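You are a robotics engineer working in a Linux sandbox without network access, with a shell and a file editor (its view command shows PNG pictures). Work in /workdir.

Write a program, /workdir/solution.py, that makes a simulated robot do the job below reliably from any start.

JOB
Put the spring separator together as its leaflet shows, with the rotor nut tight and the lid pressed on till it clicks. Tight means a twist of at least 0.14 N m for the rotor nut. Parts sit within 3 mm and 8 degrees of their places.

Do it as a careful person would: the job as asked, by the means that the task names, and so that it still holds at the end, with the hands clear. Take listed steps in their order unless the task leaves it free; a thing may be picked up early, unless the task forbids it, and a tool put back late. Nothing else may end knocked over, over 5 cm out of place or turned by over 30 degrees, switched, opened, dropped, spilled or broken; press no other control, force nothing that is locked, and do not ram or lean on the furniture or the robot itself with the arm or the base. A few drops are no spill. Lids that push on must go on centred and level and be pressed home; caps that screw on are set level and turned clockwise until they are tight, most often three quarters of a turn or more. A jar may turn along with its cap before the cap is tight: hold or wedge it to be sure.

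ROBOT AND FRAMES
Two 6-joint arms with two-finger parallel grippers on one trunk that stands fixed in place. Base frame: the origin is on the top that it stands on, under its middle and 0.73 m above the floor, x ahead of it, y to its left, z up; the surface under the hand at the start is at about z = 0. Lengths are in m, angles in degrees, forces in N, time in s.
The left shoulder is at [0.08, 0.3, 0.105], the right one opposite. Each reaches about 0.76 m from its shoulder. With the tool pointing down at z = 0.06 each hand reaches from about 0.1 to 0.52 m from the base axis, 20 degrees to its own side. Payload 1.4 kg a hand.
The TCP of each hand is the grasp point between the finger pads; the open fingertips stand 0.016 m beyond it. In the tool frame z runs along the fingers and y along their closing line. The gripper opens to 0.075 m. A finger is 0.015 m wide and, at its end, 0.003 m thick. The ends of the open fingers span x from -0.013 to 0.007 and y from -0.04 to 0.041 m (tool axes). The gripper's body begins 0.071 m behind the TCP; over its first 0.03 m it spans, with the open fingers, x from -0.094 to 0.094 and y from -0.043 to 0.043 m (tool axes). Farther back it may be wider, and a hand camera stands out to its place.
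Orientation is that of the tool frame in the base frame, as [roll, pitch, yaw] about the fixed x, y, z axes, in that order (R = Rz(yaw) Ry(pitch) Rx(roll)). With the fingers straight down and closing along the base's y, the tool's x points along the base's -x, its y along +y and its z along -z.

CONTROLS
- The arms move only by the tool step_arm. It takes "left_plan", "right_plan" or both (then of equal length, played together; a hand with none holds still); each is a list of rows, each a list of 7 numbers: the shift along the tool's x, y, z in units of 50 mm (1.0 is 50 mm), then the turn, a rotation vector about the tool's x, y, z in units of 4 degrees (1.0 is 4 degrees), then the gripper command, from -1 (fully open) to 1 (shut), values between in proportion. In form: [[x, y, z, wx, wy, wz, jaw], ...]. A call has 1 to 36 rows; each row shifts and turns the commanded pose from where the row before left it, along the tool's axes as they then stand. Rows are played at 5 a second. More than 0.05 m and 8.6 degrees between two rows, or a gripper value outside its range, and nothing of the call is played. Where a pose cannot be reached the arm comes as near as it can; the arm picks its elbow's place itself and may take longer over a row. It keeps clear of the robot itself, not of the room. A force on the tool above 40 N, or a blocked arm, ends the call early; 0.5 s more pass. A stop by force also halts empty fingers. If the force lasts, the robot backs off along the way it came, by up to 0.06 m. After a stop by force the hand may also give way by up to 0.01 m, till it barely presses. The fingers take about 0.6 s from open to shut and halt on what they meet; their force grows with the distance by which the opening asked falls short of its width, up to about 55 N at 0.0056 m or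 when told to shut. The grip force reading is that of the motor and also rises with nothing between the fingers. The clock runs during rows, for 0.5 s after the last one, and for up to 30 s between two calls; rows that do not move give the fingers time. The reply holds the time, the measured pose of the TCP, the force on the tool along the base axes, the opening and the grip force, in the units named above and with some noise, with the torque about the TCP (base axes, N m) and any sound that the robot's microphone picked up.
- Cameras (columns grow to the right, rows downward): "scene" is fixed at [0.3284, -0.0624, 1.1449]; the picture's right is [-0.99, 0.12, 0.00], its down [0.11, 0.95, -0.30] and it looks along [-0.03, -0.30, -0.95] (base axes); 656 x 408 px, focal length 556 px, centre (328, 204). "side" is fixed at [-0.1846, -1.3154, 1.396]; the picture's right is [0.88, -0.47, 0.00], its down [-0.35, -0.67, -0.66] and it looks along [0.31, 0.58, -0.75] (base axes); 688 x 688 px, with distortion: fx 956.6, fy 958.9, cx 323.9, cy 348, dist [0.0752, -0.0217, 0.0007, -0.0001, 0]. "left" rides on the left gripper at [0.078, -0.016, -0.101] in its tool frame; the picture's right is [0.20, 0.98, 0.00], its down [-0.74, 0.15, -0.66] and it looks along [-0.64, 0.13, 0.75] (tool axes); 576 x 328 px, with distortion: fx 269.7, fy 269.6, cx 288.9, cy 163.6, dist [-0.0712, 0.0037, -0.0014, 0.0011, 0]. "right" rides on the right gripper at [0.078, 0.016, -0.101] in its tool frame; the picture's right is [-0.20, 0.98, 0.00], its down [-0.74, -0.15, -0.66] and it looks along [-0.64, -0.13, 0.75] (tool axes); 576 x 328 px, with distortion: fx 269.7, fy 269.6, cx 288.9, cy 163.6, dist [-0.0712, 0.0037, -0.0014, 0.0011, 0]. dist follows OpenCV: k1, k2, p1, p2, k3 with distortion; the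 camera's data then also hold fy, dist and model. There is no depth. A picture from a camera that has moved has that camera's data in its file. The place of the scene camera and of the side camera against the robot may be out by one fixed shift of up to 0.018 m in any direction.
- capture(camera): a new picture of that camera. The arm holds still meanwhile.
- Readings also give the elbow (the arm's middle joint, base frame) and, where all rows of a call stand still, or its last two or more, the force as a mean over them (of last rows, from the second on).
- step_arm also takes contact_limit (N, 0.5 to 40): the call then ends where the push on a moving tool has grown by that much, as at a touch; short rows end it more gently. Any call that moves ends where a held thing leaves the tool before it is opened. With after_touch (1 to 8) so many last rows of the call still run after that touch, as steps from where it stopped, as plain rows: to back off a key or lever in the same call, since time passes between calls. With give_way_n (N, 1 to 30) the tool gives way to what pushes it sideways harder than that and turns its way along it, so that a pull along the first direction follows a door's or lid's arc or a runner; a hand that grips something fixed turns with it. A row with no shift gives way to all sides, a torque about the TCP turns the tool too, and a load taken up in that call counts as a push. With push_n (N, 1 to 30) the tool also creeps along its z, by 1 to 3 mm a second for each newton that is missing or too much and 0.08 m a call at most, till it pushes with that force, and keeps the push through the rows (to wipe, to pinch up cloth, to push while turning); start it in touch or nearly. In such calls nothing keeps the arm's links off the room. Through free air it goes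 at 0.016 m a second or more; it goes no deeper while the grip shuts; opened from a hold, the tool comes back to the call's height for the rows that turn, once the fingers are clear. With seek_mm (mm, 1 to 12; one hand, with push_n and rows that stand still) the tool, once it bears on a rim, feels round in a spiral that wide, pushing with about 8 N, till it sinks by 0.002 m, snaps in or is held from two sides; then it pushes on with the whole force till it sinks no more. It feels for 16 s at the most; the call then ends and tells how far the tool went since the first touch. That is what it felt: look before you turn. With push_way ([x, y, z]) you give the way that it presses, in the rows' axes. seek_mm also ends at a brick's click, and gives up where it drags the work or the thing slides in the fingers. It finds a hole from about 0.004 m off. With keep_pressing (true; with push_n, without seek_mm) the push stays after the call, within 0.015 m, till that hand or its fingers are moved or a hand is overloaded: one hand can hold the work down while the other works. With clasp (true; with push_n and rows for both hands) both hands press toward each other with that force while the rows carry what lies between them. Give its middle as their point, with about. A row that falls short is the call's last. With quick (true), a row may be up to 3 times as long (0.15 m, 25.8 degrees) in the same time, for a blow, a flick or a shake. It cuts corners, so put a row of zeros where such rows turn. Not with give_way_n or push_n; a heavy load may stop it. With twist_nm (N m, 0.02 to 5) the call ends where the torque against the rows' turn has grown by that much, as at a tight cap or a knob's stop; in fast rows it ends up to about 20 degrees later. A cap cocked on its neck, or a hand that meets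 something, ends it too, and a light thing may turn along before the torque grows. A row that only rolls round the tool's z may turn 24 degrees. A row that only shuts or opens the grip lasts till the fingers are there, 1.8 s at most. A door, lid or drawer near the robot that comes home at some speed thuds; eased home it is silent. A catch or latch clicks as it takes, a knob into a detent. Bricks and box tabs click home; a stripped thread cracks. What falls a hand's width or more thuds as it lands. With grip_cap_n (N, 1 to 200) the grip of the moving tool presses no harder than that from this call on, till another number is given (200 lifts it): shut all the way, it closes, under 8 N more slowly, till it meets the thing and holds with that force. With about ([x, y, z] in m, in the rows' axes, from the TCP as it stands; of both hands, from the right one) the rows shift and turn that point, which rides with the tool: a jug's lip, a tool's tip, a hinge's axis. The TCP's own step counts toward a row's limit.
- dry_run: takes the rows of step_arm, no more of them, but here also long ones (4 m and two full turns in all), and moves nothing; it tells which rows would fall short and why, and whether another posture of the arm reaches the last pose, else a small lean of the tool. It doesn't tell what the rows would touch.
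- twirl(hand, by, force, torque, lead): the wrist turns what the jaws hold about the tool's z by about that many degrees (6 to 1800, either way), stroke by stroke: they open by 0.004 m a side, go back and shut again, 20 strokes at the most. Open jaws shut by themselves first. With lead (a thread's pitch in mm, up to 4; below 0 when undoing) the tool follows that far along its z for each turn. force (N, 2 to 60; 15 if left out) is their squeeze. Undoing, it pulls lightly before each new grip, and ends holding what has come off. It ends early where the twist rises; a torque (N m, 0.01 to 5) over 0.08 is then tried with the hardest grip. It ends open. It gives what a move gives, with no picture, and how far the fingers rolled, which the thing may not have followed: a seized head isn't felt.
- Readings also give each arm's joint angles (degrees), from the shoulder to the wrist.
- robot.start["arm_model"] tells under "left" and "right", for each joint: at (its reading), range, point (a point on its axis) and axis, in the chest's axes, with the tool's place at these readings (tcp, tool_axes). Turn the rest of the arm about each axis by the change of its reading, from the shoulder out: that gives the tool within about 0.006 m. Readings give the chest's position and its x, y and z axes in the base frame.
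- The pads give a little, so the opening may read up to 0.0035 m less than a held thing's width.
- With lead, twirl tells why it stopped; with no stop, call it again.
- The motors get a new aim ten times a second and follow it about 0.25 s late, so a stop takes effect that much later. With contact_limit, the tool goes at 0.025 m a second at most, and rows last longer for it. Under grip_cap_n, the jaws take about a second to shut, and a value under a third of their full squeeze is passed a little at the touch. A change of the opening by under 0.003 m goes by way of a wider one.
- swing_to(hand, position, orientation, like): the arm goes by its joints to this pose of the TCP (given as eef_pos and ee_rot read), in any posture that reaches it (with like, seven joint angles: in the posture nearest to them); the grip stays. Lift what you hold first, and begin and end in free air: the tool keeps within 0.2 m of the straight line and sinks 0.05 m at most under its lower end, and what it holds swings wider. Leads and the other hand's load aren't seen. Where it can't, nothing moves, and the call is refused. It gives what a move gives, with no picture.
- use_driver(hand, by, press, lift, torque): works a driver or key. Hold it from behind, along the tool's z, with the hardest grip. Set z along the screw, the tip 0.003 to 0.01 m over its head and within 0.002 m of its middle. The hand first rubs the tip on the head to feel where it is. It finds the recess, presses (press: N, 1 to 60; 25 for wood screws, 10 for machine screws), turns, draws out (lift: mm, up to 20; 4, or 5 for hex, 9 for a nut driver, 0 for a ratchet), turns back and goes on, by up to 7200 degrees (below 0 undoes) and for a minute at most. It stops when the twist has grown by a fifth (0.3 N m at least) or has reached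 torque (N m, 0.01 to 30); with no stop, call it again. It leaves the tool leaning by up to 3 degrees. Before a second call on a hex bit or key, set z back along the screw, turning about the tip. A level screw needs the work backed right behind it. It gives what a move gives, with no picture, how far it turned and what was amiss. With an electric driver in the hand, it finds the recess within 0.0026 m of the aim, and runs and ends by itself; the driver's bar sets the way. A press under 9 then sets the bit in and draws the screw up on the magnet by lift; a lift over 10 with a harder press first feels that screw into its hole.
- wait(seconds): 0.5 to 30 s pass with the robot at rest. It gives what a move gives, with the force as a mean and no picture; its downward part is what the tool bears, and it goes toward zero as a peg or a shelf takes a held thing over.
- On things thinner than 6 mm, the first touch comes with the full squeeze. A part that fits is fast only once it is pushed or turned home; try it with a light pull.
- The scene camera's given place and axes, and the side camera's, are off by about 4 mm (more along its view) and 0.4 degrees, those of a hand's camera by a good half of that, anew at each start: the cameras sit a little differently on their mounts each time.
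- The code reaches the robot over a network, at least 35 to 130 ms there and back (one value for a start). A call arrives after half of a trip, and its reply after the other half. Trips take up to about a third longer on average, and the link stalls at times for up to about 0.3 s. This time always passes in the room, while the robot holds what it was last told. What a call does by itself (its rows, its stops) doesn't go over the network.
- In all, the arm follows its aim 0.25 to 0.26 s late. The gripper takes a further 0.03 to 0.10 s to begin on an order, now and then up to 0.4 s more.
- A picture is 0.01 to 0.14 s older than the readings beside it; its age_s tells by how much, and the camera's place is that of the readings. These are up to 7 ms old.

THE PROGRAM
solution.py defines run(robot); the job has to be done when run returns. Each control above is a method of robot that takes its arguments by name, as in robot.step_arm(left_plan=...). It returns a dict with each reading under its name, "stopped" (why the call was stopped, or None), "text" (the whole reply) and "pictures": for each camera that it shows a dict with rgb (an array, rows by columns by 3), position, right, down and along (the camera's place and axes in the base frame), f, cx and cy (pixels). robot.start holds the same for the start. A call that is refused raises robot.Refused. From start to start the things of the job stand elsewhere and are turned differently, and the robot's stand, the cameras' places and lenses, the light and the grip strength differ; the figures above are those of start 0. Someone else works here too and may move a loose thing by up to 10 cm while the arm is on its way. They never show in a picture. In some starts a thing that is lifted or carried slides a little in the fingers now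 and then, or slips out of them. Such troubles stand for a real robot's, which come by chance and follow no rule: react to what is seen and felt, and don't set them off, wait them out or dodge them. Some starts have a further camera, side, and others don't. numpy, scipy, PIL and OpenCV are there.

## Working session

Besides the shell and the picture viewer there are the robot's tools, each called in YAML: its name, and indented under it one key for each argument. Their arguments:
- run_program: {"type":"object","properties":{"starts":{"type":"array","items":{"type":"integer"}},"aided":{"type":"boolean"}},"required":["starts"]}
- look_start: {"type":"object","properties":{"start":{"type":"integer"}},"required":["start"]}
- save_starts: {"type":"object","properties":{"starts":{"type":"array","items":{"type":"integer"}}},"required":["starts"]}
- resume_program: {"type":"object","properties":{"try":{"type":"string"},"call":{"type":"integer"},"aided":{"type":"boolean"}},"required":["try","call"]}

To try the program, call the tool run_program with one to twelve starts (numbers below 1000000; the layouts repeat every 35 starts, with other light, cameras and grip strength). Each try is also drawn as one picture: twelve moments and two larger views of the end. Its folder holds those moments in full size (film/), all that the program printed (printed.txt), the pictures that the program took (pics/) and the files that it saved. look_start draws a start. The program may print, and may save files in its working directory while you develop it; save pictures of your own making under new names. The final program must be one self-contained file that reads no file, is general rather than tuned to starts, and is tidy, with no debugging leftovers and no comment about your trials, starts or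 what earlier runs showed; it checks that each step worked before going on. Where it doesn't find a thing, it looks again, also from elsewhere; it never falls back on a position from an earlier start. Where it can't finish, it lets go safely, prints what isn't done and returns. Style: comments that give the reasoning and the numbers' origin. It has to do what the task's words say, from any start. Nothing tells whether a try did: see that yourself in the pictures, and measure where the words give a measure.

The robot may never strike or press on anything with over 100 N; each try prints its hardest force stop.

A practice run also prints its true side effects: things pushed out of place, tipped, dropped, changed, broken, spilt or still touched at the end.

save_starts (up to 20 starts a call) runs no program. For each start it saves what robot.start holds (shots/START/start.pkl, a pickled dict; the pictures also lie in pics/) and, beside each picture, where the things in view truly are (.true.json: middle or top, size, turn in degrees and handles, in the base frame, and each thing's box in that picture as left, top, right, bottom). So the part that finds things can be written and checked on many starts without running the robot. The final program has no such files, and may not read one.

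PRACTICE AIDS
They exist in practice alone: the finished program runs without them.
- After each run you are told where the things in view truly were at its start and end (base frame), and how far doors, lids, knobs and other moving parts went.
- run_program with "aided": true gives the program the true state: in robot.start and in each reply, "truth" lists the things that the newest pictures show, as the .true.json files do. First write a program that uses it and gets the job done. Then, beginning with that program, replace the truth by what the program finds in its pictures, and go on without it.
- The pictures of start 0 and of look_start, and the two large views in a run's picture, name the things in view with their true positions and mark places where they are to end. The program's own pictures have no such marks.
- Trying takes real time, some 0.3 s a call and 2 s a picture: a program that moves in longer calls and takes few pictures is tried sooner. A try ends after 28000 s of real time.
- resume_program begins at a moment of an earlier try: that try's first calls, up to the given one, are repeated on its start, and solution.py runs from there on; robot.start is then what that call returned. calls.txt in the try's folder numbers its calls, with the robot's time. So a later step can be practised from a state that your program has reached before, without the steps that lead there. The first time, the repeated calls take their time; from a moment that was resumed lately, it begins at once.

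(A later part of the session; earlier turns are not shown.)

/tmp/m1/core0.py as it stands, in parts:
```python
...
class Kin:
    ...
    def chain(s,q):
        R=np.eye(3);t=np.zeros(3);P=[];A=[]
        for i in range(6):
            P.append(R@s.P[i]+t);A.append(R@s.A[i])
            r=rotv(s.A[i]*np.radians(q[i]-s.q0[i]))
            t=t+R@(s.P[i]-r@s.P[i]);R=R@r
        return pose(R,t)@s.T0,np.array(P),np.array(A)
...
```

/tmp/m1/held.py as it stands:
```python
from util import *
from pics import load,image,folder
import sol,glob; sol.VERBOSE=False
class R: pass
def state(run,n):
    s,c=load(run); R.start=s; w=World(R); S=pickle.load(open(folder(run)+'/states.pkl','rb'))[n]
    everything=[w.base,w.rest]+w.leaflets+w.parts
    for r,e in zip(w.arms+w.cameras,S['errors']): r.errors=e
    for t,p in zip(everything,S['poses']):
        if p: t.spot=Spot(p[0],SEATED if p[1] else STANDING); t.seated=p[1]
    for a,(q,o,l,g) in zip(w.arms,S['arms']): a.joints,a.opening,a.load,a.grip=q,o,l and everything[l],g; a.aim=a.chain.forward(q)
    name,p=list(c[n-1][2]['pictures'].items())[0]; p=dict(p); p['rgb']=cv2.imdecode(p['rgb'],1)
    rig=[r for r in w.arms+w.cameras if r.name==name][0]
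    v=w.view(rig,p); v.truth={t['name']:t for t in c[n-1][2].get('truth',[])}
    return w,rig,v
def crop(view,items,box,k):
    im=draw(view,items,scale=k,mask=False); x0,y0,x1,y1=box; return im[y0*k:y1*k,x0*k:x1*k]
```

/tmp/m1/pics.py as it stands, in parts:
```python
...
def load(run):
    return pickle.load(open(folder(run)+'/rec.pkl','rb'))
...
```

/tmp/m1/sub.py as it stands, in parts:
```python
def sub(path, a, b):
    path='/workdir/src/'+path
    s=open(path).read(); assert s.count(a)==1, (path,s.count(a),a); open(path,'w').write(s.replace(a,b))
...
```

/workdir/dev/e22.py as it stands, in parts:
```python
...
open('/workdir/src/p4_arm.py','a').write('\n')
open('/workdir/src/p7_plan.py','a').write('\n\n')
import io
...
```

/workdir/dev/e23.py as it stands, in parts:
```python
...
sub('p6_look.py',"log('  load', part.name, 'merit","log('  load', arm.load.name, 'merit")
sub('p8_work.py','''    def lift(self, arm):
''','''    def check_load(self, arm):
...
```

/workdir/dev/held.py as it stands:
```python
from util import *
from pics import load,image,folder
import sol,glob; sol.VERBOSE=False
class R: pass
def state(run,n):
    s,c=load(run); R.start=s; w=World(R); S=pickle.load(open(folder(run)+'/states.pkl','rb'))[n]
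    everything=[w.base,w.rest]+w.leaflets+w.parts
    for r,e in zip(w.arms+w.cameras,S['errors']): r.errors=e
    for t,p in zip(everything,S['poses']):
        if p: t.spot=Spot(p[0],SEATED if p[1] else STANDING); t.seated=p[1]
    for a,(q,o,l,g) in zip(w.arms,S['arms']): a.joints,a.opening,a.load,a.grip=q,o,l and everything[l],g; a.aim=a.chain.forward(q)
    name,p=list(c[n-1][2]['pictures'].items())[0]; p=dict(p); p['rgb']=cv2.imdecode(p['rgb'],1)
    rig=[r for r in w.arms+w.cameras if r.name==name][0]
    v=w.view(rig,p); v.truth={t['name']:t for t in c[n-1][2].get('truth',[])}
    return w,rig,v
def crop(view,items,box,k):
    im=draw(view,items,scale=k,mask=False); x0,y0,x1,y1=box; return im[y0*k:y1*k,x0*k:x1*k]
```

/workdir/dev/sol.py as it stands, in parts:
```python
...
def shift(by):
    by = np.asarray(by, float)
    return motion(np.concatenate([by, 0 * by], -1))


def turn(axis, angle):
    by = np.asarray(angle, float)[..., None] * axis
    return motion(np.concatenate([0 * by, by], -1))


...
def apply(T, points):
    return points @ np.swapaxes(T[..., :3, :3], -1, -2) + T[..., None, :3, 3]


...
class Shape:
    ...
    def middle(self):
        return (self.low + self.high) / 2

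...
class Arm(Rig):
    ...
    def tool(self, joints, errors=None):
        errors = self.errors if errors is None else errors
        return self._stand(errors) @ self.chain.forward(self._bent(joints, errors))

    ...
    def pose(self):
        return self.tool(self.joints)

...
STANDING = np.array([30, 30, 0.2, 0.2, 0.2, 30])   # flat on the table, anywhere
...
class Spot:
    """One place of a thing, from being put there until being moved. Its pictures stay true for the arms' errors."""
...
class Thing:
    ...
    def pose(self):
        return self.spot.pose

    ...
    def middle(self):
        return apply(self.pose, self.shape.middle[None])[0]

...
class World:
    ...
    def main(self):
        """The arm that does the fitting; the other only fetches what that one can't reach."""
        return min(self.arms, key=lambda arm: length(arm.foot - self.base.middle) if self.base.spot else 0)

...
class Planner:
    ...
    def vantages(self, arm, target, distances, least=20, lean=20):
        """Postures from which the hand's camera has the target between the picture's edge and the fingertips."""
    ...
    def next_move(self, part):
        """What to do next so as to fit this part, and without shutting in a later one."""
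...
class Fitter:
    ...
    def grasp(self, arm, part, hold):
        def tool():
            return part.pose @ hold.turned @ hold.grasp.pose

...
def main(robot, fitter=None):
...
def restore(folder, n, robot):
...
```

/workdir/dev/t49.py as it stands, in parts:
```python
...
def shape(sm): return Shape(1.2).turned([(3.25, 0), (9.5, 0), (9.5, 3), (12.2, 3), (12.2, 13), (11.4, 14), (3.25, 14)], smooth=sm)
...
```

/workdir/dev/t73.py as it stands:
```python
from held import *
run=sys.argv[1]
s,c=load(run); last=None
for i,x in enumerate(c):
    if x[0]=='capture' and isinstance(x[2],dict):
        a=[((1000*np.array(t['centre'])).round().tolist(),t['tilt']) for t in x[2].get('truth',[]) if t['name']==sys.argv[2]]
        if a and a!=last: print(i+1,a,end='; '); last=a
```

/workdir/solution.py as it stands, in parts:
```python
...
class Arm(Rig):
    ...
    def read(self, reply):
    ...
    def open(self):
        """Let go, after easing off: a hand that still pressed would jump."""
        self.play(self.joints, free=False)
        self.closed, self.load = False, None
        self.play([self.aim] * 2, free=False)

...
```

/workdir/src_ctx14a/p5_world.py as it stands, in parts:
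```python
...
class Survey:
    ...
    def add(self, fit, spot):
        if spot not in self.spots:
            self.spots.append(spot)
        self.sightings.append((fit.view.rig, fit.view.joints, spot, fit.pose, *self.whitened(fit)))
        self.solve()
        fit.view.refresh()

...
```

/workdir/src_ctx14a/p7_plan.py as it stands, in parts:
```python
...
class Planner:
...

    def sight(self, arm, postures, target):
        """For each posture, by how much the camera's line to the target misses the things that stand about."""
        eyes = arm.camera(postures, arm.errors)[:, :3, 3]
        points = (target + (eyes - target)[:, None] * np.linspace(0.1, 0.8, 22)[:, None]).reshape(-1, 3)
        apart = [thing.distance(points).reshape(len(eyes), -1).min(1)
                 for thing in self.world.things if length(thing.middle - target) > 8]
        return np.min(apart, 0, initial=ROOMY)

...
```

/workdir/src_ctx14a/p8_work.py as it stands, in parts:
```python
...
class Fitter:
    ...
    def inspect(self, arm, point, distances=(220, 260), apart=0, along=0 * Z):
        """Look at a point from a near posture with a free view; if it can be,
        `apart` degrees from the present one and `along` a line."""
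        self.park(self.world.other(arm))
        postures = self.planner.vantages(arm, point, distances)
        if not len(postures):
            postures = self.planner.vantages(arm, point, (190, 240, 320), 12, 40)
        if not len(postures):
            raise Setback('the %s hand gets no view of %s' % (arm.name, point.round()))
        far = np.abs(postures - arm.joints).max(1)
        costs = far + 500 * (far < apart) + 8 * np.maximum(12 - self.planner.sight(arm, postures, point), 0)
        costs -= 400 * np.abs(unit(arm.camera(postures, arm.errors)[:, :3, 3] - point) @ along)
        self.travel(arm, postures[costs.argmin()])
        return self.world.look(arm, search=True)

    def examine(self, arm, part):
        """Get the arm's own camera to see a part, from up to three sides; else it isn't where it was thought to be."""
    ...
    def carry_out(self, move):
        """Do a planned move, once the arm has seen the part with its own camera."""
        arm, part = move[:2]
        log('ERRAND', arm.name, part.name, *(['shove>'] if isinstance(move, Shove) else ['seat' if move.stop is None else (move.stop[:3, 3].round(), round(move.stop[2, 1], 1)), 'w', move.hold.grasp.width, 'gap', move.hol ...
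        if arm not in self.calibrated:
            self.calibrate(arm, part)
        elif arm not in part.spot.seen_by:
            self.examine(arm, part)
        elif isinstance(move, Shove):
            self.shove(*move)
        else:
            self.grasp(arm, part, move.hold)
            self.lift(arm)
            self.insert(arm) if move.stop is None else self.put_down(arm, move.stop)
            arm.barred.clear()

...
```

```bash
cd /workdir/dev; export OMP_NUM_THREADS=1 OPENBLAS_NUM_THREADS=1; cat ../src/p[0-9]*.py > sol.py; cat > t77.py <<'E'
import sys, time
from sol import *
import sol
f, start = restore('/workdir/runs/035_start146', 301, types.SimpleNamespace())
w, P = f.world, f.planner
print('foot', w.main.foot, w.main.chain.limits.T, w.main.chain.links, w.main.chain.shoulder, w.main.chain.wrist)
g = w.gate
print(g.pose.round(2), g.middle)
def put(part, x, y, yaw, rest=0):
    lies = part.rests[rest]
    m = apply(lies, part.shape.middle[None])[0] * [1, 1, 0]
    part.spot = Spot(shift([x, y, 0]) @ turn(Z, yaw) @ shift(-m) @ lies, STANDING, part.pivot)
for yaw in (31, 211):
    put(g, 119, -288, yaw)
    print('head at', apply(g.pose, np.array([[0,0,29.3]])).round())
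    t = time.time()
    try:
        m = P.next_move(g)
        if isinstance(m, Shove): print('shove', m.arm.name, m.tool.round(2), m.by)
        else: print(m.arm.name, m.stop is not None and m.stop[:3,3], m.hold.gap, m.hold.grasp.width, (g.pose @ m.hold.turned @ m.hold.grasp.pose).round(2))
    except Setback as e: print(e)
    print('%.0f s' % (time.time() - t))
    for a in w.arms:
        print(a.name, len(P.vantages(a, np.array([119,-288,6.]), (220,260))), len(P.vantages(a, np.array([119,-288,6.]), (190,240,320), 12, 40)))
E
python3 t77.py
```

```text
foot [  60.1 -299.9    0. ] [[-148.  -88.    2.  -88.    2. -118.]
 [ 173.  118.  175.   88.  178.  118.]] [np.float64(264.0385907781152), np.float64(252.26248192895798), np.float64(73.9795982772702)] (np.float64(20.000871610362406), np.float64(105.0)) [ -43.99    0.04 -166.31]
[[  -0.     -0.53    0.85  128.34]
 [  -0.      0.85    0.53 -211.34]
 [  -1.     -0.     -0.      5.72]
 [   0.      0.      0.      1.  ]] [ 144.04 -201.56    5.71]
head at [[ 128. -282.    6.]]
shove right [[   0.07   -0.87   -0.49  123.91]
 [  -0.97    0.07   -0.25 -259.28]
 [   0.25    0.49   -0.83   19.45]
 [   0.      0.      0.      1.  ]] [ 30.   -51.96   0.  ]
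13 s
right 0 0
left 4 36
head at [[ 110. -294.    6.]]
there is no way to grasp the chute gate
14 s
right 0 0
left 4 36
```

```bash
cd /workdir/dev; cat sub.py; cat > e26.py <<'E'
from sub import *
sub('p7_plan.py', '''    def sight(self, arm, postures, target):
''', '''    def any_vantages(self, arm, target, distances=(220, 260)):
        """Those at these distances, or else nearer, farther, more leaning and more cramped ones."""
        postures = self.vantages(arm, target, distances)
        return postures if len(postures) else self.vantages(arm, target, (190, 240, 320), 12, 40)

    def sight(self, arm, postures, target):
''')
sub('p8_work.py', '''        postures = self.planner.vantages(arm, point, distances)
        if not len(postures):
            postures = self.planner.vantages(arm, point, (190, 240, 320), 12, 40)
        if not len(postures):
''', '''        postures = self.planner.any_vantages(arm, point, distances)
        if not len(postures):
''')
sub('p8_work.py', '''        elif arm not in part.spot.seen_by:
            self.examine(arm, part)
''', '''        elif arm not in part.spot.seen_by and len(self.planner.any_vantages(arm, part.middle)):
            self.examine(arm, part)  # right at the arm's foot there is no view but the one from just short of the part
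''')
E
python3 e26.py; ./build.sh; cd ..; python3 -c "import ast;ast.parse(open('solution.py').read())"
```

```text
def sub(path, a, b):
    path='/workdir/src/'+path
    s=open(path).read(); assert s.count(a)==1, (path,s.count(a),a); open(path,'w').write(s.replace(a,b))
def cut(path, a, z, b):
    path='/workdir/src/'+path
    s=open(path).read(); assert s.count(a)==1,(path,s.count(a),a); i=s.index(a); j=s.index(z,i) if z else len(s); open(path,'w').write(s[:i]+b+s[j:])
```

run_program:
  starts: [321,400,401,402,403,404,405,406,407,408,409,410]
  aided: true

```text
start 321: the program ran to its end; ended at 598 s after 383 calls; force stops 0; side effects: none; picture: runs/042_start321/film.png
truly, at the start (base frame, m): catch cup middle [0.449, -0.204, 0.028], turned -20.0 degrees; orange rotor middle [0.221, 0.006, 0.013], turned 8.0 degrees; separator drum middle [0.374, 0.102, 0.031], turned 13.0 degrees; chute gate middle [0.138, -0.2, 0.006], turned 32.0 degrees; feed hopper middle [0.471, -0.322, 0.023], turned 93.0 degrees; rotor nut middle [0.237, 0.114, 0.007], turned -104.0 degrees; drum lid middle [0.283, -0.323, 0.014], turned -86.0 degrees; thumb nut middle [0.383, 0.283, 0.007], turned 90.0 degrees; thumb nut middle [0.373, 0.353, 0.007], turned 90.0 degrees; press bridge middle [0.463, 0.318, 0.006], turned -86.0 degrees; palm knob middle [0.283, 0.328, 0.015], turned 90.0 degrees; gate rest middle [0.238, -0.152, 0.007], turned 0.0 degrees; brass die middle [0.243, 0.473, 0.008], turned -84.0 degrees; spring separator leaflet middle [0.629, -0.115, 0.133], turned -91.0 degrees; hand press leaflet middle [0.632, 0.488, 0.133], turned -90.0 degrees; return spring middle [0.358, 0.638, 0.025], turned 90.0 degrees
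truly, at the end (base frame, m): catch cup middle [0.348, -0.181, 0.034], turned 144.0 degrees; orange rotor middle [0.348, -0.082, 0.086], turned -90.0 degrees; separator drum middle [0.348, -0.114, 0.101], turned -91.0 degrees; chute gate middle [0.347, -0.149, 0.118], turned 89.0 degrees; feed hopper middle [0.349, -0.082, 0.16], turned 63.0 degrees; rotor nut middle [0.348, -0.082, 0.106], turned -1.0 degrees; drum lid middle [0.348, -0.082, 0.139], turned -26.0 degrees; brass die middle [0.243, 0.473, 0.008], turned -84.0 degrees; return spring middle [0.358, 0.638, 0.025], turned 90.0 degrees; return spring middle [0.343, 0.708, 0.025], turned 160.0 degrees; palm knob middle [0.283, 0.328, 0.015], turned 90.0 degrees; thumb nut middle [0.373, 0.353, 0.007], turned 90.0 degrees; press ram middle [0.448, 0.673, 0.045], turned -95.0 degrees; thumb nut middle [0.383, 0.283, 0.007], turned 90.0 degrees
Setback: the rotor is not where it was
The separator is put together.
calls 383 real 1513 cpu 62 rss 210

start 400: the program ran to its end; ended at 1036 s after 400 calls; force stops 0; side effects: none; picture: runs/042_start400/film.png
truly, at the start (base frame, m): catch cup middle [0.465, -0.116, 0.028], turned -157.0 degrees; orange rotor middle [0.276, 0.071, 0.013], turned -131.0 degrees; separator drum middle [0.406, 0.109, 0.031], turned 110.0 degrees; chute gate middle [0.225, -0.258, 0.006], turned 48.0 degrees; feed hopper middle [0.427, -0.275, 0.023], turned 54.0 degrees; rotor nut middle [0.589, 0.131, 0.007], turned 46.0 degrees; drum lid middle [0.119, -0.143, 0.014], turned 157.0 degrees; thumb nut middle [0.383, 0.283, 0.007], turned 90.0 degrees; thumb nut middle [0.373, 0.353, 0.007], turned 90.0 degrees; press bridge middle [0.463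, 0.318, 0.006], turned -86.0 degrees; palm knob middle [0.283, 0.328, 0.015], turned 90.0 degrees; gate rest middle [0.238, -0.152, 0.007], turned 0.0 degrees; brass die middle [0.243, 0.473, 0.008], turned -84.0 degrees; spring separator leaflet middle [0.632, -0.122, 0.133], turned -90.0 degrees; hand press leaflet middle [0.632, 0.488, 0.133], turned -90.0 degrees; return spring middle [0.358, 0.638, 0.025], turned 90.0 degrees
truly, at the end (base frame, m): catch cup middle [0.348, -0.18, 0.034], turned -141.0 degrees; orange rotor middle [0.348, -0.082, 0.086], turned -90.0 degrees; separator drum middle [0.406, 0.109, 0.031], turned 110.0 degrees; chute gate middle [0.225, -0.258, 0.006], turned 48.0 degrees; feed hopper middle [0.427, -0.275, 0.023], turned 54.0 degrees; rotor nut middle [0.198, 0.045, 0.013], turned 119.0 degrees; drum lid middle [0.119, -0.143, 0.014], turned 157.0 degrees; brass die middle [0.243, 0.473, 0.008], turned -84.0 degrees; return spring middle [0.358, 0.638, 0.025], turned 90.0 degrees; return spring middle [0.343, 0.708, 0.025], turned 160.0 degrees; palm knob middle [0.283, 0.328, 0.015], turned 90.0 degrees; thumb nut middle [0.373, 0.353, 0.007], turned 90.0 degrees; press ram middle [0.448, 0.673, 0.045], turned -95.0 degrees; thumb nut middle [0.383, 0.283, 0.007], turned 90.0 degrees
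Setback: the rotor nut wants a second look
Setback: the rotor nut slipped out
Setback: the rotor nut slipped out
Setback: there is no way to grasp the rotor nut
Setback: the rotor nut is nowhere to be seen
Setback: the rotor nut is nowhere to be seen
Setback: the rotor nut is nowhere to be seen
Setback: the rotor nut is nowhere to be seen
Setback: the rotor nut is nowhere to be seen
Setback: the rotor nut is nowhere to be seen
Setback: the rotor nut is nowhere to be seen
Not fitted: rotor nut, drum, chute gate, lid, hopper
calls 400 real 1994 cpu 214 rss 283

start 401: the program ran to its end; ended at 517 s after 367 calls; force stops 0; side effects: none; picture: runs/042_start401/film.png
truly, at the start (base frame, m): catch cup middle [0.453, -0.039, 0.028], turned -7.0 degrees; orange rotor middle [0.149, 0.157, 0.013], turned -134.0 degrees; separator drum middle [0.4, 0.206, 0.031], turned -178.0 degrees; chute gate middle [0.427, -0.214, 0.006], turned -60.0 degrees; feed hopper middle [0.446, -0.13, 0.023], turned 42.0 degrees; rotor nut middle [0.218, 0.024, 0.007], turned 90.0 degrees; drum lid middle [0.329, -0.225, 0.014], turned -50.0 degrees; thumb nut middle [0.383, 0.333, 0.007], turned 90.0 degrees; press bridge middle [0.463, 0.368, 0.006], turned -86.0 degrees; thumb nut middle [0.373, 0.403, 0.007], turned 90.0 degrees; palm knob middle [0.283, 0.378, 0.015], turned 90.0 degrees; gate rest middle [0.238, -0.102, 0.007], turned 0.0 degrees; hand press leaflet middle [0.632, 0.538, 0.133], turned -90.0 degrees; spring separator leaflet middle [0.632, -0.021, 0.133], turned -89.0 degrees
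truly, at the end (base frame, m): catch cup middle [0.348, -0.13, 0.034], turned 7.0 degrees; separator drum middle [0.349, -0.064, 0.101], turned -90.0 degrees; chute gate middle [0.348, -0.099, 0.118], turned 90.0 degrees; feed hopper middle [0.349, -0.032, 0.16], turned -2.0 degrees; drum lid middle [0.349, -0.032, 0.139], turned 23.0 degrees; brass die middle [0.243, 0.523, 0.008], turned -84.0 degrees; palm knob middle [0.283, 0.378, 0.015], turned 90.0 degrees; thumb nut middle [0.373, 0.403, 0.007], turned 90.0 degrees; thumb nut middle [0.383, 0.333, 0.007], turned 90.0 degrees; press bridge middle [0.463, 0.368, 0.006], turned -86.0 degrees
The separator is put together.
calls 367 real 1278 cpu 33 rss 214

start 402: the program ran to its end; ended at 589 s after 377 calls; force stops 0; side effects: none; picture: runs/042_start402/film.png
truly, at the start (base frame, m): catch cup middle [0.196, 0.002, 0.028], turned -35.0 degrees; orange rotor middle [0.172, 0.136, 0.013], turned -98.0 degrees; separator drum middle [0.371, 0.167, 0.031], turned -153.0 degrees; chute gate middle [0.314, -0.226, 0.006], turned -124.0 degrees; feed hopper middle [0.175, -0.181, 0.023], turned 34.0 degrees; rotor nut middle [0.434, -0.029, 0.007], turned -13.0 degrees; drum lid middle [0.416, -0.252, 0.014], turned 4.0 degrees; thumb nut middle [0.333, 0.333, 0.007], turned 90.0 degrees; press bridge middle [0.413, 0.368, 0.006], turned -86.0 degrees; thumb nut middle [0.323, 0.403, 0.007], turned 90.0 degrees; palm knob middle [0.233, 0.378, 0.015], turned 90.0 degrees; spring separator leaflet middle [0.582, -0.072, 0.133], turned -90.0 degrees; hand press leaflet middle [0.582, 0.538, 0.133], turned -90.0 degrees; gate rest middle [0.188, -0.102, 0.007], turned 0.0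 degrees; brass die middle [0.193, 0.523, 0.008], turned -84.0 degrees; return spring middle [0.308, 0.688, 0.025], turned 90.0 degrees
truly, at the end (base frame, m): catch cup middle [0.298, -0.13, 0.034], turned 99.0 degrees; orange rotor middle [0.298, -0.032, 0.086], turned -90.0 degrees; separator drum middle [0.299, -0.063, 0.101], turned -89.0 degrees; chute gate middle [0.3, -0.099, 0.118], turned 94.0 degrees; feed hopper middle [0.299, -0.03, 0.16], turned -25.0 degrees; rotor nut middle [0.298, -0.032, 0.106], turned 8.0 degrees; drum lid middle [0.298, -0.031, 0.139], turned -40.0 degrees; brass die middle [0.193, 0.523, 0.008], turned -84.0 degrees; palm knob middle [0.233, 0.378, 0.015], turned 90.0 degrees; return spring middle [0.308, 0.688, 0.025], turned 90.0 degrees; thumb nut middle [0.323, 0.403, 0.007], turned 90.0 degrees; return spring middle [0.293, 0.758, 0.025], turned 160.0 degrees; thumb nut middle [0.333, 0.333, 0.007], turned 90.0 degrees; press ram middle [0.398, 0.723, 0.045], turned -95.0 degrees; press bridge middle [0.413, 0.368, 0.006], turned -86.0 degrees; hand press leaflet middle [0.582, 0.538, 0.133], turned -90.0 degrees
The separator is put together.
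calls 377 real 1437 cpu 39 rss 214

start 403: the program ran to its end; ended at 717 s after 422 calls; force stops 0; side effects: none; picture: runs/042_start403/film.png
truly, at the start (base frame, m): catch cup middle [0.445, -0.296, 0.028], turned -70.0 degrees; orange rotor middle [0.189, -0.192, 0.013], turned -117.0 degrees; separator drum middle [0.363, -0.14, 0.031], turned 103.0 degrees; chute gate middle [0.359, -0.38, 0.013], turned -12.0 degrees; feed hopper middle [0.429, -0.453, 0.023], turned 149.0 degrees; rotor nut middle [0.216, -0.296, 0.007], turned 91.0 degrees; drum lid middle [0.18, -0.462, 0.014], turned 117.0 degrees; return spring middle [0.358, 0.438, 0.025], turned 90.0 degrees; thumb nut middle [0.373, 0.153, 0.007], turned 90.0 degrees; brass die middle [0.243, 0.273, 0.008], turned -84.0 degrees; gate rest middle [0.238, -0.352, 0.007], turned 0.0 degrees; press ram middle [0.448, 0.473, 0.045], turned -95.0 degrees; spring separator leaflet middle [0.623, -0.312, 0.133], turned -89.0 degrees; press bridge middle [0.463, 0.118, 0.006], turned -86.0 degrees; hand press leaflet middle [0.632, 0.288, 0.133], turned -90.0 degrees; palm knob middle [0.283, 0.128, 0.015], turned 90.0 degrees
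truly, at the end (base frame, m): catch cup middle [0.348, -0.379, 0.034], turned -115.0 degrees; orange rotor middle [0.348, -0.282, 0.086], turned -177.0 degrees; separator drum middle [0.348, -0.313, 0.101], turned -91.0 degrees; chute gate middle [0.348, -0.349, 0.118], turned 89.0 degrees; feed hopper middle [0.349, -0.282, 0.16], turned 103.0 degrees; rotor nut middle [0.348, -0.282, 0.106], turned -77.0 degrees; drum lid middle [0.349, -0.281, 0.139], turned 86.0 degrees; return spring middle [0.358, 0.438, 0.025], turned 90.0 degrees; return spring middle [0.343, 0.508, 0.025], turned 160.0 degrees; press ram middle [0.448, 0.473, 0.045], turned -95.0 degrees; brass die middle [0.243, 0.273, 0.008], turned -84.0 degrees; gate rest middle [0.238, -0.352, 0.007], turned 0.0 degrees; thumb nut middle [0.373, 0.153, 0.007], turned 90.0 degrees; palm knob middle [0.283, 0.128, 0.015], turned 90.0 degrees; hand press leaflet middle [0.632, 0.288, 0.133], turned -90.0 degrees; thumb nut middle [0.385, 0.09, 0.007], turned 81.0 degrees
Setback: the drum slipped out
Setback: the drum slipped out
The separator is put together.
calls 422 real 1758 cpu 90 rss 257

start 404: the program ran to its end; ended at 659 s after 406 calls; force stops 0; side effects: none; picture: runs/042_start404/film.png
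truly, at the start (base frame, m): catch cup middle [0.259, -0.352, 0.028], turned -73.0 degrees; orange rotor middle [0.451, 0.054, 0.013], turned 5.0 degrees; separator drum middle [0.414, -0.057, 0.031], turned -175.0 degrees; chute gate middle [0.281, -0.098, 0.008], turned 0.0 degrees; feed hopper middle [0.439, -0.302, 0.023], turned 36.0 degrees; rotor nut middle [0.156, -0.322, 0.007], turned -47.0 degrees; drum lid middle [0.189, -0.057, 0.014], turned -40.0 degrees; thumb nut middle [0.373, 0.303, 0.007], turned 90.0 degrees; thumb nut middle [0.383, 0.233, 0.007], turned 90.0 degrees; press bridge middle [0.463, 0.268, 0.006], turned -86.0 degrees; palm knob middle [0.283, 0.278, 0.015], turned 90.0 degrees; gate rest middle [0.238, -0.202, 0.007], turned 0.0 degrees; brass die middle [0.243, 0.423, 0.008], turned -84.0 degrees; hand press leaflet middle [0.632, 0.438, 0.133], turned -90.0 degrees; spring separator leaflet middle [0.617, -0.101, 0.133], turned -86.0 degrees; return spring middle [0.358, 0.588, 0.025], turned 90.0 degrees
truly, at the end (base frame, m): catch cup middle [0.349, -0.23, 0.034], turned -163.0 degrees; orange rotor middle [0.348, -0.132, 0.086], turned 0.0 degrees; separator drum middle [0.349, -0.163, 0.101], turned -89.0 degrees; chute gate middle [0.35, -0.199, 0.118], turned 91.0 degrees; feed hopper middle [0.348, -0.131, 0.16], turned 67.0 degrees; rotor nut middle [0.348, -0.132, 0.106], turned 105.0 degrees; drum lid middle [0.348, -0.131, 0.139], turned -84.0 degrees; brass die middle [0.243, 0.423, 0.008], turned -84.0 degrees; return spring middle [0.358, 0.588, 0.025], turned 90.0 degrees; return spring middle [0.343, 0.658, 0.025], turned 160.0 degrees; press ram middle [0.448, 0.623, 0.045], turned -95.0 degrees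; palm knob middle [0.283, 0.278, 0.015], turned 90.0 degrees; thumb nut middle [0.373, 0.303, 0.007], turned 90.0 degrees
The separator is put together.
calls 406 real 1511 cpu 75 rss 209

start 405: the program ran to its end; ended at 691 s after 396 calls; force stops 0; side effects: none; picture: runs/042_start405/film.png
truly, at the start (base frame, m): catch cup middle [0.449, -0.346, 0.028], turned -114.0 degrees; orange rotor middle [0.468, -0.155, 0.013], turned -108.0 degrees; separator drum middle [0.32, -0.087, 0.031], turned -130.0 degrees; chute gate middle [0.173, -0.221, 0.006], turned 84.0 degrees; feed hopper middle [0.352, -0.334, 0.023], turned -146.0 degrees; rotor nut middle [0.138, -0.375, 0.007], turned 114.0 degrees; drum lid middle [0.239, -0.352, 0.014], turned -72.0 degrees; thumb nut middle [0.373, 0.253, 0.007], turned 90.0 degrees; press bridge middle [0.463, 0.218, 0.006], turned -86.0 degrees; thumb nut middle [0.383, 0.183, 0.007], turned 90.0 degrees; palm knob middle [0.283, 0.228, 0.015], turned 90.0 degrees; gate rest middle [0.238, -0.252, 0.007], turned 0.0 degrees; brass die middle [0.243, 0.373, 0.008], turned -84.0 degrees; spring separator leaflet middle [0.632, -0.222, 0.133], turned -90.0 degrees; hand press leaflet middle [0.632, 0.388, 0.133], turned -90.0 degrees; return spring middle [0.358, 0.538, 0.025], turned 90.0 degrees
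truly, at the end (base frame, m): catch cup middle [0.348, -0.281, 0.034], turned 66.0 degrees; orange rotor middle [0.348, -0.182, 0.086], turned 0.0 degrees; separator drum middle [0.347, -0.213, 0.101], turned -90.0 degrees; chute gate middle [0.348, -0.249, 0.118], turned 90.0 degrees; feed hopper middle [0.347, -0.181, 0.16], turned -133.0 degrees; rotor nut middle [0.348, -0.182, 0.106], turned -136.0 degrees; drum lid middle [0.347, -0.181, 0.139], turned -72.0 degrees; return spring middle [0.343, 0.608, 0.025], turned 160.0 degrees; return spring middle [0.358, 0.538, 0.025], turned 90.0 degrees; brass die middle [0.243, 0.373, 0.008], turned -84.0 degrees; press ram middle [0.448, 0.573, 0.045], turned -95.0 degrees; gate rest middle [0.238, -0.252, 0.007], turned 0.0 degrees; palm knob middle [0.283, 0.228, 0.015], turned 90.0 degrees; thumb nut middle [0.373, 0.253, 0.007], turned 90.0 degrees
Setback: the hopper is not where it was
Setback: the hand does not get to the rotor nut
Setback: there is no way to grasp the chute gate
The separator is put together.
calls 396 real 1641 cpu 119 rss 248

start 406: the program ran to its end; ended at 626 s after 429 calls; force stops 0; side effects: none; picture: runs/042_start406/film.png
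truly, at the start (base frame, m): catch cup middle [0.426, -0.084, 0.028], turned -152.0 degrees; orange rotor middle [0.21, 0.154, 0.013], turned -167.0 degrees; separator drum middle [0.39, 0.107, 0.031], turned -2.0 degrees; chute gate middle [0.239, -0.234, 0.006], turned -90.0 degrees; feed hopper middle [0.308, -0.243, 0.023], turned 150.0 degrees; rotor nut middle [0.268, 0.0, 0.007], turned 102.0 degrees; drum lid middle [0.42, -0.324, 0.014], turned -166.0 degrees; thumb nut middle [0.383, 0.333, 0.007], turned 90.0 degrees; press bridge middle [0.463, 0.368, 0.006], turned -86.0 degrees; thumb nut middle [0.373, 0.403, 0.007], turned 90.0 degrees; gate rest middle [0.238, -0.102, 0.007], turned 0.0 degrees; brass die middle [0.243, 0.523, 0.008], turned -84.0 degrees; spring separator leaflet middle [0.626, -0.066, 0.133], turned -89.0 degrees; hand press leaflet middle [0.632, 0.538, 0.133], turned -90.0 degrees
truly, at the end (base frame, m): catch cup middle [0.348, -0.13, 0.034], turned -153.0 degrees; orange rotor middle [0.348, -0.032, 0.086], turned 90.0 degrees; separator drum middle [0.348, -0.063, 0.101], turned -91.0 degrees; chute gate middle [0.348, -0.099, 0.118], turned 89.0 degrees; feed hopper middle [0.348, -0.031, 0.16], turned 134.0 degrees; rotor nut middle [0.348, -0.032, 0.106], turned -88.0 degrees; drum lid middle [0.348, -0.031, 0.139], turned 178.0 degrees; brass die middle [0.243, 0.523, 0.008], turned -84.0 degrees; palm knob middle [0.283, 0.378, 0.015], turned 90.0 degrees; thumb nut middle [0.373, 0.403, 0.007], turned 90.0 degrees; thumb nut middle [0.383, 0.333, 0.007], turned 90.0 degrees; press bridge middle [0.463, 0.368, 0.006], turned -86.0 degrees
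Setback: the rotor is not where it was
The separator is put together.
calls 429 real 1536 cpu 46 rss 214

start 407: the program ran to its end; ended at 1787 s after 525 calls; force stops 0; side effects: none; picture: runs/042_start407/film.png
truly, at the start (base frame, m): catch cup middle [0.376, -0.136, 0.028], turned -85.0 degrees; orange rotor middle [0.256, 0.125, 0.013], turned -91.0 degrees; separator drum middle [0.394, -0.015, 0.031], turned 92.0 degrees; chute gate middle [0.381, -0.317, 0.006], turned 108.0 degrees; feed hopper middle [0.193, -0.361, 0.023], turned -144.0 degrees; rotor nut middle [0.176, -0.145, 0.007], turned 87.0 degrees; drum lid middle [0.046, -0.117, 0.014], turned -179.0 degrees; press bridge middle [0.413, 0.268, 0.006], turned -86.0 degrees; thumb nut middle [0.323, 0.303, 0.007], turned 90.0 degrees; palm knob middle [0.233, 0.278, 0.015], turned 90.0 degrees; spring separator leaflet middle [0.58, -0.169, 0.133], turned -91.0 degrees; hand press leaflet middle [0.582, 0.438, 0.133], turned -90.0 degrees; gate rest middle [0.188, -0.202, 0.007], turned 0.0 degrees; brass die middle [0.193, 0.423, 0.008], turned -84.0 degrees; press ram middle [0.398, 0.623, 0.045], turned -95.0 degrees
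truly, at the end (base frame, m): catch cup middle [0.298, -0.231, 0.034], turned -82.0 degrees; orange rotor middle [0.298, -0.132, 0.086], turned -90.0 degrees; separator drum middle [0.439, 0.202, 0.033], turned 163.0 degrees; chute gate middle [0.381, -0.317, 0.006], turned 108.0 degrees; feed hopper middle [0.193, -0.361, 0.023], turned -144.0 degrees; rotor nut middle [0.298, -0.132, 0.106], turned 64.0 degrees; drum lid middle [0.046, -0.117, 0.014], turned -179.0 degrees; brass die middle [0.193, 0.423, 0.008], turned -84.0 degrees; palm knob middle [0.233, 0.278, 0.015], turned 90.0 degrees; thumb nut middle [0.323, 0.303, 0.007], turned 90.0 degrees; thumb nut middle [0.329, 0.238, 0.007], turned 92.0 degrees; gate rest middle [0.188, -0.202, 0.007], turned 0.0 degrees; press bridge middle [0.413, 0.268, 0.006], turned -86.0 degrees
Setback: the rotor nut is not where it was
Setback: the drum slipped out
Setback: the drum is nowhere to be seen
Setback: the drum is nowhere to be seen
Setback: the drum is nowhere to be seen
Setback: the drum is nowhere to be seen
Setback: the drum is nowhere to be seen
Setback: the drum is nowhere to be seen
Setback: the drum is nowhere to be seen
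Not fitted: drum, chute gate, lid, hopper
calls 525 real 3415 cpu 817 rss 285

start 408: the program ran to its end; ended at 532 s after 367 calls; force stops 0; side effects: none; picture: runs/042_start408/film.png
truly, at the start (base frame, m): catch cup middle [0.302, 0.069, 0.028], turned 1.0 degrees; orange rotor middle [0.231, -0.065, 0.013], turned 68.0 degrees; separator drum middle [0.474, 0.074, 0.031], turned -94.0 degrees; chute gate middle [0.217, 0.117, 0.006], turned -81.0 degrees; feed hopper middle [0.478, -0.314, 0.023], turned -15.0 degrees; rotor nut middle [0.418, -0.074, 0.007], turned -178.0 degrees; drum lid middle [0.174, -0.253, 0.014], turned -11.0 degrees; thumb nut middle [0.383, 0.283, 0.007], turned 90.0 degrees; thumb nut middle [0.373, 0.353, 0.007], turned 90.0 degrees; press bridge middle [0.463, 0.318, 0.006], turned -86.0 degrees; palm knob middle [0.283, 0.328, 0.015], turned 90.0 degrees; gate rest middle [0.238, -0.152, 0.007], turned 0.0 degrees; brass die middle [0.243, 0.473, 0.008], turned -84.0 degrees; spring separator leaflet middle [0.632, -0.122, 0.133], turned -90.0 degrees; hand press leaflet middle [0.632, 0.488, 0.133], turned -90.0 degrees; return spring middle [0.358, 0.638, 0.025], turned 90.0 degrees
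truly, at the end (base frame, m): catch cup middle [0.349, -0.18, 0.034], turned -169.0 degrees; orange rotor middle [0.348, -0.082, 0.086], turned 0.0 degrees; separator drum middle [0.349, -0.113, 0.101], turned -89.0 degrees; chute gate middle [0.35, -0.149, 0.118], turned 91.0 degrees; feed hopper middle [0.348, -0.081, 0.16], turned -44.0 degrees; rotor nut middle [0.348, -0.082, 0.106], turned -30.0 degrees; drum lid middle [0.348, -0.081, 0.139], turned -55.0 degrees; brass die middle [0.243, 0.473, 0.008], turned -84.0 degrees; return spring middle [0.358, 0.638, 0.025], turned 90.0 degrees; return spring middle [0.343, 0.708, 0.025], turned 160.0 degrees; palm knob middle [0.283, 0.328, 0.015], turned 90.0 degrees; thumb nut middle [0.373, 0.353, 0.007], turned 90.0 degrees; press ram middle [0.448, 0.673, 0.045], turned -95.0 degrees; thumb nut middle [0.383, 0.283, 0.007], turned 90.0 degrees
The separator is put together.
calls 367 real 1374 cpu 33 rss 210

start 409: the program ran to its end; ended at 602 s after 395 calls; force stops 0; side effects: none; picture: runs/042_start409/film.png
truly, at the start (base frame, m): catch cup middle [0.457, -0.381, 0.028], turned -87.0 degrees; orange rotor middle [0.314, 0.075, 0.013], turned 74.0 degrees; separator drum middle [0.445, 0.023, 0.031], turned 2.0 degrees; chute gate middle [0.476, -0.265, 0.006], turned -163.0 degrees; feed hopper middle [0.398, -0.278, 0.023], turned -163.0 degrees; rotor nut middle [0.12, -0.239, 0.007], turned -122.0 degrees; drum lid middle [0.265, -0.319, 0.014], turned 87.0 degrees; thumb nut middle [0.373, 0.303, 0.007], turned 90.0 degrees; thumb nut middle [0.383, 0.233, 0.007], turned 90.0 degrees; press bridge middle [0.463, 0.268, 0.006], turned -86.0 degrees; palm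 knob middle [0.283, 0.278, 0.015], turned 90.0 degrees; gate rest middle [0.238, -0.202, 0.007], turned 0.0 degrees; spring separator leaflet middle [0.632, -0.172, 0.133], turned -90.0 degrees; hand press leaflet middle [0.632, 0.438, 0.133], turned -90.0 degrees; press ram middle [0.448, 0.623, 0.045], turned -95.0 degrees
truly, at the end (base frame, m): catch cup middle [0.349, -0.23, 0.034], turned 122.0 degrees; orange rotor middle [0.348, -0.132, 0.086], turned 89.0 degrees; separator drum middle [0.349, -0.163, 0.101], turned -89.0 degrees; chute gate middle [0.35, -0.2, 0.118], turned 90.0 degrees; feed hopper middle [0.348, -0.131, 0.16], turned -103.0 degrees; rotor nut middle [0.348, -0.132, 0.106], turned 10.0 degrees; drum lid middle [0.348, -0.131, 0.139], turned 27.0 degrees; brass die middle [0.243, 0.423, 0.008], turned -84.0 degrees; press ram middle [0.448, 0.623, 0.045], turned -95.0 degrees; palm knob middle [0.283, 0.278, 0.015], turned 90.0 degrees; thumb nut middle [0.373, 0.303, 0.007], turned 90.0 degrees; gate rest middle [0.238, -0.202, 0.007], turned 0.0 degrees
Setback: the chute gate wants a second look
The separator is put together.
calls 395 real 1432 cpu 39 rss 210

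start 410: the program ran to its end; ended at 536 s after 350 calls; force stops 0; side effects: none; picture: runs/042_start410/film.png
truly, at the start (base frame, m): catch cup middle [0.304, 0.0, 0.028], turned 120.0 degrees; orange rotor middle [0.185, -0.131, 0.013], turned -112.0 degrees; separator drum middle [0.455, -0.054, 0.031], turned -86.0 degrees; chute gate middle [0.405, 0.075, 0.006], turned -149.0 degrees; feed hopper middle [0.429, -0.468, 0.023], turned 109.0 degrees; rotor nut middle [0.337, -0.114, 0.007], turned 22.0 degrees; drum lid middle [0.18, -0.384, 0.014], turned 41.0 degrees; thumb nut middle [0.373, 0.253, 0.007], turned 90.0 degrees; press bridge middle [0.463, 0.218, 0.006], turned -86.0 degrees; thumb nut middle [0.383, 0.183, 0.007], turned 90.0 degrees; palm knob middle [0.283, 0.228, 0.015], turned 90.0 degrees; brass die middle [0.243, 0.373, 0.008], turned -84.0 degrees; hand press leaflet middle [0.632, 0.388, 0.133], turned -90.0 degrees; return spring middle [0.358, 0.538, 0.025], turned 90.0 degrees; press ram middle [0.448, 0.573, 0.045], turned -95.0 degrees; gate rest middle [0.238, -0.252, 0.007], turned 0.0 degrees
truly, at the end (base frame, m): catch cup middle [0.348, -0.28, 0.034], turned -120.0 degrees; orange rotor middle [0.348, -0.182, 0.086], turned -174.0 degrees; separator drum middle [0.348, -0.213, 0.101], turned -89.0 degrees; chute gate middle [0.349, -0.249, 0.118], turned 90.0 degrees; feed hopper middle [0.347, -0.182, 0.16], turned 93.0 degrees; rotor nut middle [0.348, -0.182, 0.106], turned 49.0 degrees; drum lid middle [0.348, -0.181, 0.139], turned 27.0 degrees; return spring middle [0.358, 0.538, 0.025], turned 90.0 degrees; brass die middle [0.243, 0.373, 0.008], turned -84.0 degrees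; return spring middle [0.343, 0.608, 0.025], turned 160.0 degrees; press ram middle [0.448, 0.573, 0.045], turned -95.0 degrees; palm knob middle [0.283, 0.228, 0.015], turned 90.0 degrees; thumb nut middle [0.373, 0.253, 0.007], turned 90.0 degrees; thumb nut middle [0.383, 0.183, 0.007], turned 90.0 degrees; hand press leaflet middle [0.632, 0.388, 0.133], turned -90.0 degrees; press bridge middle [0.463, 0.218, 0.006], turned -86.0 degrees
Setback: the rotor nut wants a second look
The separator is put together.
calls 350 real 1289 cpu 36 rss 206
```

```bash
cd /workdir/runs; grep -n "ERRAND\|SETBACK\|REPLY\|^search\|^errand\|^shove\|CKPT" 042_start400/log.txt | cut -c1-190 | sed -n '12,90p'; cd ../dev; python3 t73.py 42s400 'rotor nut' | tail -22
```

```text
47:search side leaflet [] None
48:CKPT 2 rss 203 cpu 7
56:search scene leaflet [0.37] (array([639., 495., 132.]), np.float64(1.0), True)
81:ERRAND right catch cup seat w 55 gap 71 down 0.99 cam 166 t 51.0
110:CKPT 41 rss 212 cpu 13
111:ERRAND right rotor seat w 20 gap 36 down 0.97 cam 103 t 77.2
148:CKPT 72 rss 212 cpu 16
149:errand rotor nut 82
150:ERRAND left rotor nut (array([ 480., -180.,    0.]), np.float64(0.0)) w 24.2 gap 40.2 down 0.71 cam 33 t 14.3
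175:CKPT 87 rss 212 cpu 21
176:errand rotor nut 82
177:ERRAND left rotor nut (array([ 480., -180.,    0.]), np.float64(0.0)) w 24.2 gap 40.2 down 0.71 cam 32 t 150.8
182:SETBACK the rotor nut wants a second look 
183:CKPT 89 rss 212 cpu 25
184:errand rotor nut 82
185:ERRAND left rotor nut (array([ 480., -180.,    0.]), np.float64(0.0)) w 24.2 gap 40.2 down 0.71 cam 32 t 160.6
189:CKPT 91 rss 212 cpu 28
190:errand rotor nut 82
191:ERRAND left rotor nut (array([ 480., -180.,    0.]), np.float64(0.0)) w 24.2 gap 40.2 down 0.71 cam 32 t 167.2
201:REPLY stopped in row 8 (left hand): the held thing left the tool; the commanded pose is now the measured one {'stopped in row 8 (left hand)': 'the held thing left the tool; the commanded
202:SETBACK the rotor nut slipped out 
203:CKPT 102 rss 212 cpu 33
215:search scene rotor nut [0.66] (array([621., 191.,   7.]), np.float64(1.0), False)
218:CKPT 105 rss 225 cpu 34
219:errand rotor nut 73
220:ERRAND left rotor nut (array([260.,  60.,   0.]), np.float64(0.0)) w 24.2 gap 40.2 down 0.92 cam 81 t 192.7
226:search left rotor nut [] None
233:search left rotor nut [0.33] (array([620., 192.,   7.]), np.float64(-1.0), False)
235:CKPT 109 rss 225 cpu 38
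236:errand rotor nut inf
237:errand rotor nut 126
238:ERRAND left rotor nut (array([226.,   4.,  12.]), np.float64(0.0)) w 24.2 gap 40.2 down 0.71 cam -16 t 206.8
248:REPLY stopped in row 30 (left hand): the held thing left the tool; the commanded pose is now the measured one {'stopped in row 30 (left hand)': 'the held thing left the tool; the command
249:SETBACK the rotor nut slipped out 
250:CKPT 125 rss 225 cpu 48
275:search scene rotor nut [] None
293:search side rotor nut [] None
315:search right rotor nut [] None
316:search seat rotor nut merit 0.18 share 0.94
337:search scene rotor nut [0.55] (array([553.,  85.,  12.]), np.float64(0.0), True)
341:CKPT 133 rss 231 cpu 54
342:errand rotor nut inf
343:errand rotor nut inf
344:shove rotor nut inf None
345:errand rotor nut inf
346:errand rotor nut inf
347:SETBACK there is no way to grasp the rotor nut 
348:CKPT 133 rss 231 cpu 64
371:search scene rotor nut [] None
394:search side rotor nut [] None
416:search right rotor nut [] None
417:search seat rotor nut merit 0.17 share 0.99
442:search scene rotor nut [] None
468:search side rotor nut [] None
488:search right rotor nut [] None
489:search seat rotor nut merit 0.17 share 0.88
512:search scene rotor nut [] None
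538:search side rotor nut [] None
555:search left rotor nut [] None
560:search right rotor nut [] None
564:search right rotor nut [] None
580:search right rotor nut [] None
595:search left rotor nut [] None
600:search right rotor nut [] None
610:search right rotor nut [] None
634:search right rotor nut [] None
647:search right rotor nut [] None
670:search left rotor nut [] None
671:SETBACK the rotor nut is nowhere to be seen 
672:CKPT 171 rss 236 cpu 84
695:search scene rotor nut [] None
718:search side rotor nut [] None
736:search right rotor nut [] None
737:search seat rotor nut merit 0.14 share 1.00
765:search scene rotor nut [] None
791:search side rotor nut [] None
812:search right rotor nut [] None
813:search seat rotor nut merit 0.12 share 1.00
836:search scene rotor nut [] None
5 [([589.0, 131.0, 7.0], 0)]; 98 [([590.0, 132.0, 27.0], 2)]; 104 [([613.0, 185.0, 7.0], 180)]; 121 [([605.0, 188.0, 14.0], 177)]; 127 [([198.0, 45.0, 13.0], 90)]; 
```

```bash
cd /workdir/runs; grep -n "ERRAND\|SETBACK\|REPLY\|^search\|^errand\|^shove\|CKPT\|cand" 042_start407/log.txt | cut -c1-190 | awk '/drum slipped/{f=1} f' | head -50; cd ../dev; python3 t73.py 42s407 'separator drum' | tail -8; cat ov.py
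```

```text
295:SETBACK the drum slipped out 
296:CKPT 258 rss 211 cpu 25
300:   cand 1 0.11 [490. 186.  31.]
301:   cand 1 0.16 [ 548. -209.   31.]
302:   cand 1 0.37 [550.  15.  31.]
303:   cand 1 0.20 [ 497. -272.   31.]
304:   cand 1 0.21 [ 498. -506.   31.]
305:   cand 2 0.02 [494. 186.  31.]
306:   cand 2 0.14 [ 550. -110.   31.]
307:   cand 2 0.35 [552.  15.  31.]
308:   cand 2 0.16 [ 549. -364.   31.]
309:   cand 3 0.13 [550.  14.  31.]
310:search scene drum [] None
313:   cand 3 0.10 [528. 208.  31.]
314:search side drum [] None
318:search right drum [] None
319:search seat drum merit 0.05 share 0.99
323:   cand 1 0.07 [490. 186.  31.]
324:   cand 1 0.16 [ 548. -209.   31.]
325:   cand 1 0.36 [550.  15.  31.]
326:   cand 1 0.21 [ 498. -506.   31.]
327:   cand 2 0.09 [492. 186.  31.]
328:   cand 2 0.16 [ 550. -100.   31.]
329:   cand 2 0.34 [552.  15.  31.]
330:   cand 2 0.18 [ 549. -356.   31.]
331:   cand 3 0.11 [550.  14.  31.]
332:search scene drum [] None
335:search side drum [] None
339:   cand 0 0.16 [442. 205.  31.]
340:   cand 0 0.16 [441. 204.  31.]
341:   cand 1 0.16 [440. 205.  31.]
342:   cand 2 0.31 [437. 202.  31.]
343:   cand 2 0.12 [450. 210.  31.]
344:   cand 3 0.11 [457. 226.  31.]
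345:search right drum [] None
346:search seat drum merit 0.06 share 0.93
350:   cand 1 0.05 [490. 186.  31.]
351:   cand 1 0.14 [ 550. -121.   31.]
352:   cand 1 0.35 [550.  15.  31.]
353:   cand 1 0.21 [ 498. -506.   31.]
354:   cand 2 0.02 [494. 187.  31.]
355:   cand 2 0.15 [ 550. -110.   31.]
356:   cand 2 0.35 [552.  15.  31.]
357:   cand 2 0.17 [ 549. -364.   31.]
358:   cand 3 0.12 [548.  14.  31.]
359:search scene drum [] None
362:   cand 2 0.14 [536.  27.  31.]
363:search side drum [] None
367:   cand 0 0.14 [432. 203.  31.]
368:   cand 1 0.18 [495. 182.  31.]
5 [([394.0, -15.0, 31.0], 0)]; 254 [([394.0, -15.0, 57.0], 0)]; 260 [([439.0, 202.0, 33.0], 90)]; # ov.py RUN n [n...]: overlay of the models as they were before the look
from held import *
ims=[]
for n in map(int,sys.argv[2:]):
    w,rig,v=state(sys.argv[1],n)
    items=[(t.shape,v.from_base@t.pose) for t in w.things if t not in w.leaflets]+[(a.load.shape,v.from_base@a.pose@a.grip) for a in w.arms if a.load]
    ims.append(draw(v,items,scale=2 if len(sys.argv)<5 else 1,mask=False))
    print(n,[(k[-5:],(1000*np.array(t['centre'])).round().tolist(),t['yaw'],t['tilt']) for k,t in v.truth.items() if k.split()[-1] in('cup','rotor','drum','gate','lid','hopper') or k=='rotor nut'])
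H=max(i.shape[0] for i in ims);W=max(i.shape[1] for i in ims); ims=[cv2.copyMakeBorder(i,0,H-i.shape[0],0,W-i.shape[1],0) for i in ims]
if len(ims)>2:
    ims+=[0*ims[0]]*(len(ims)%2); ims=[np.hstack(ims[i:i+2]) for i in range(0,len(ims),2)]
cv2.imwrite('/tmp/a.png',np.vstack(ims))
```

```bash
cd /workdir; python3 - <<'E'
import cv2, json, numpy as np, glob, pickle
out=[]
for run,P,n0 in (('042_start400',(.198,.045,.013),126),('042_start407',(.439,.202,.033),259)):
    start,calls=pickle.load(open('runs/%s/rec.pkl'%run,'rb'))
    row=[];got=set()
    for n,(name,k,r) in enumerate(calls,1):
        if n<n0 or name!='capture' or not isinstance(r,dict): continue
        cam=k['camera']; j=r['pictures'][cam]; im=cv2.imdecode(j['rgb'],1)[...,::-1]
        p=np.array(P)-np.array(j['position'])
        z=p@np.array(j['along']); u=j['cx']+j['f']*(p@np.array(j['right']))/z; v=j['cy']+j['f']*(p@np.array(j['down']))/z
        if z>0 and 0<u<im.shape[1] and 0<v<im.shape[0] and (cam not in got or cam in('left','right')) and len(row)<4:
            got.add(cam); print(run,n,cam,round(u),round(v),round(z,2))
            s=int(j['f']*(.12 if '400' in run else .26)/z)
            c=cv2.getRectSubPix(np.ascontiguousarray(im),(s,s),(u,v)); row.append(cv2.resize(c,(330,330),interpolation=cv2.INTER_CUBIC))
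    row+=[np.zeros((330,330,3),np.uint8)]*(4-len(row)); out.append(np.hstack(row))
cv2.imwrite('/tmp/a.png',np.vstack(out))
E
```

```text
042_start400 127 scene 293 335 1.0
042_start400 128 side 271 392 1.74
042_start400 159 left 285 75 0.32
042_start400 168 right 448 94 0.38
042_start407 261 side 15 472 1.35
042_start407 268 right 497 57 0.42
042_start407 273 right 439 133 0.42
042_start407 284 left 126 243 0.34
```

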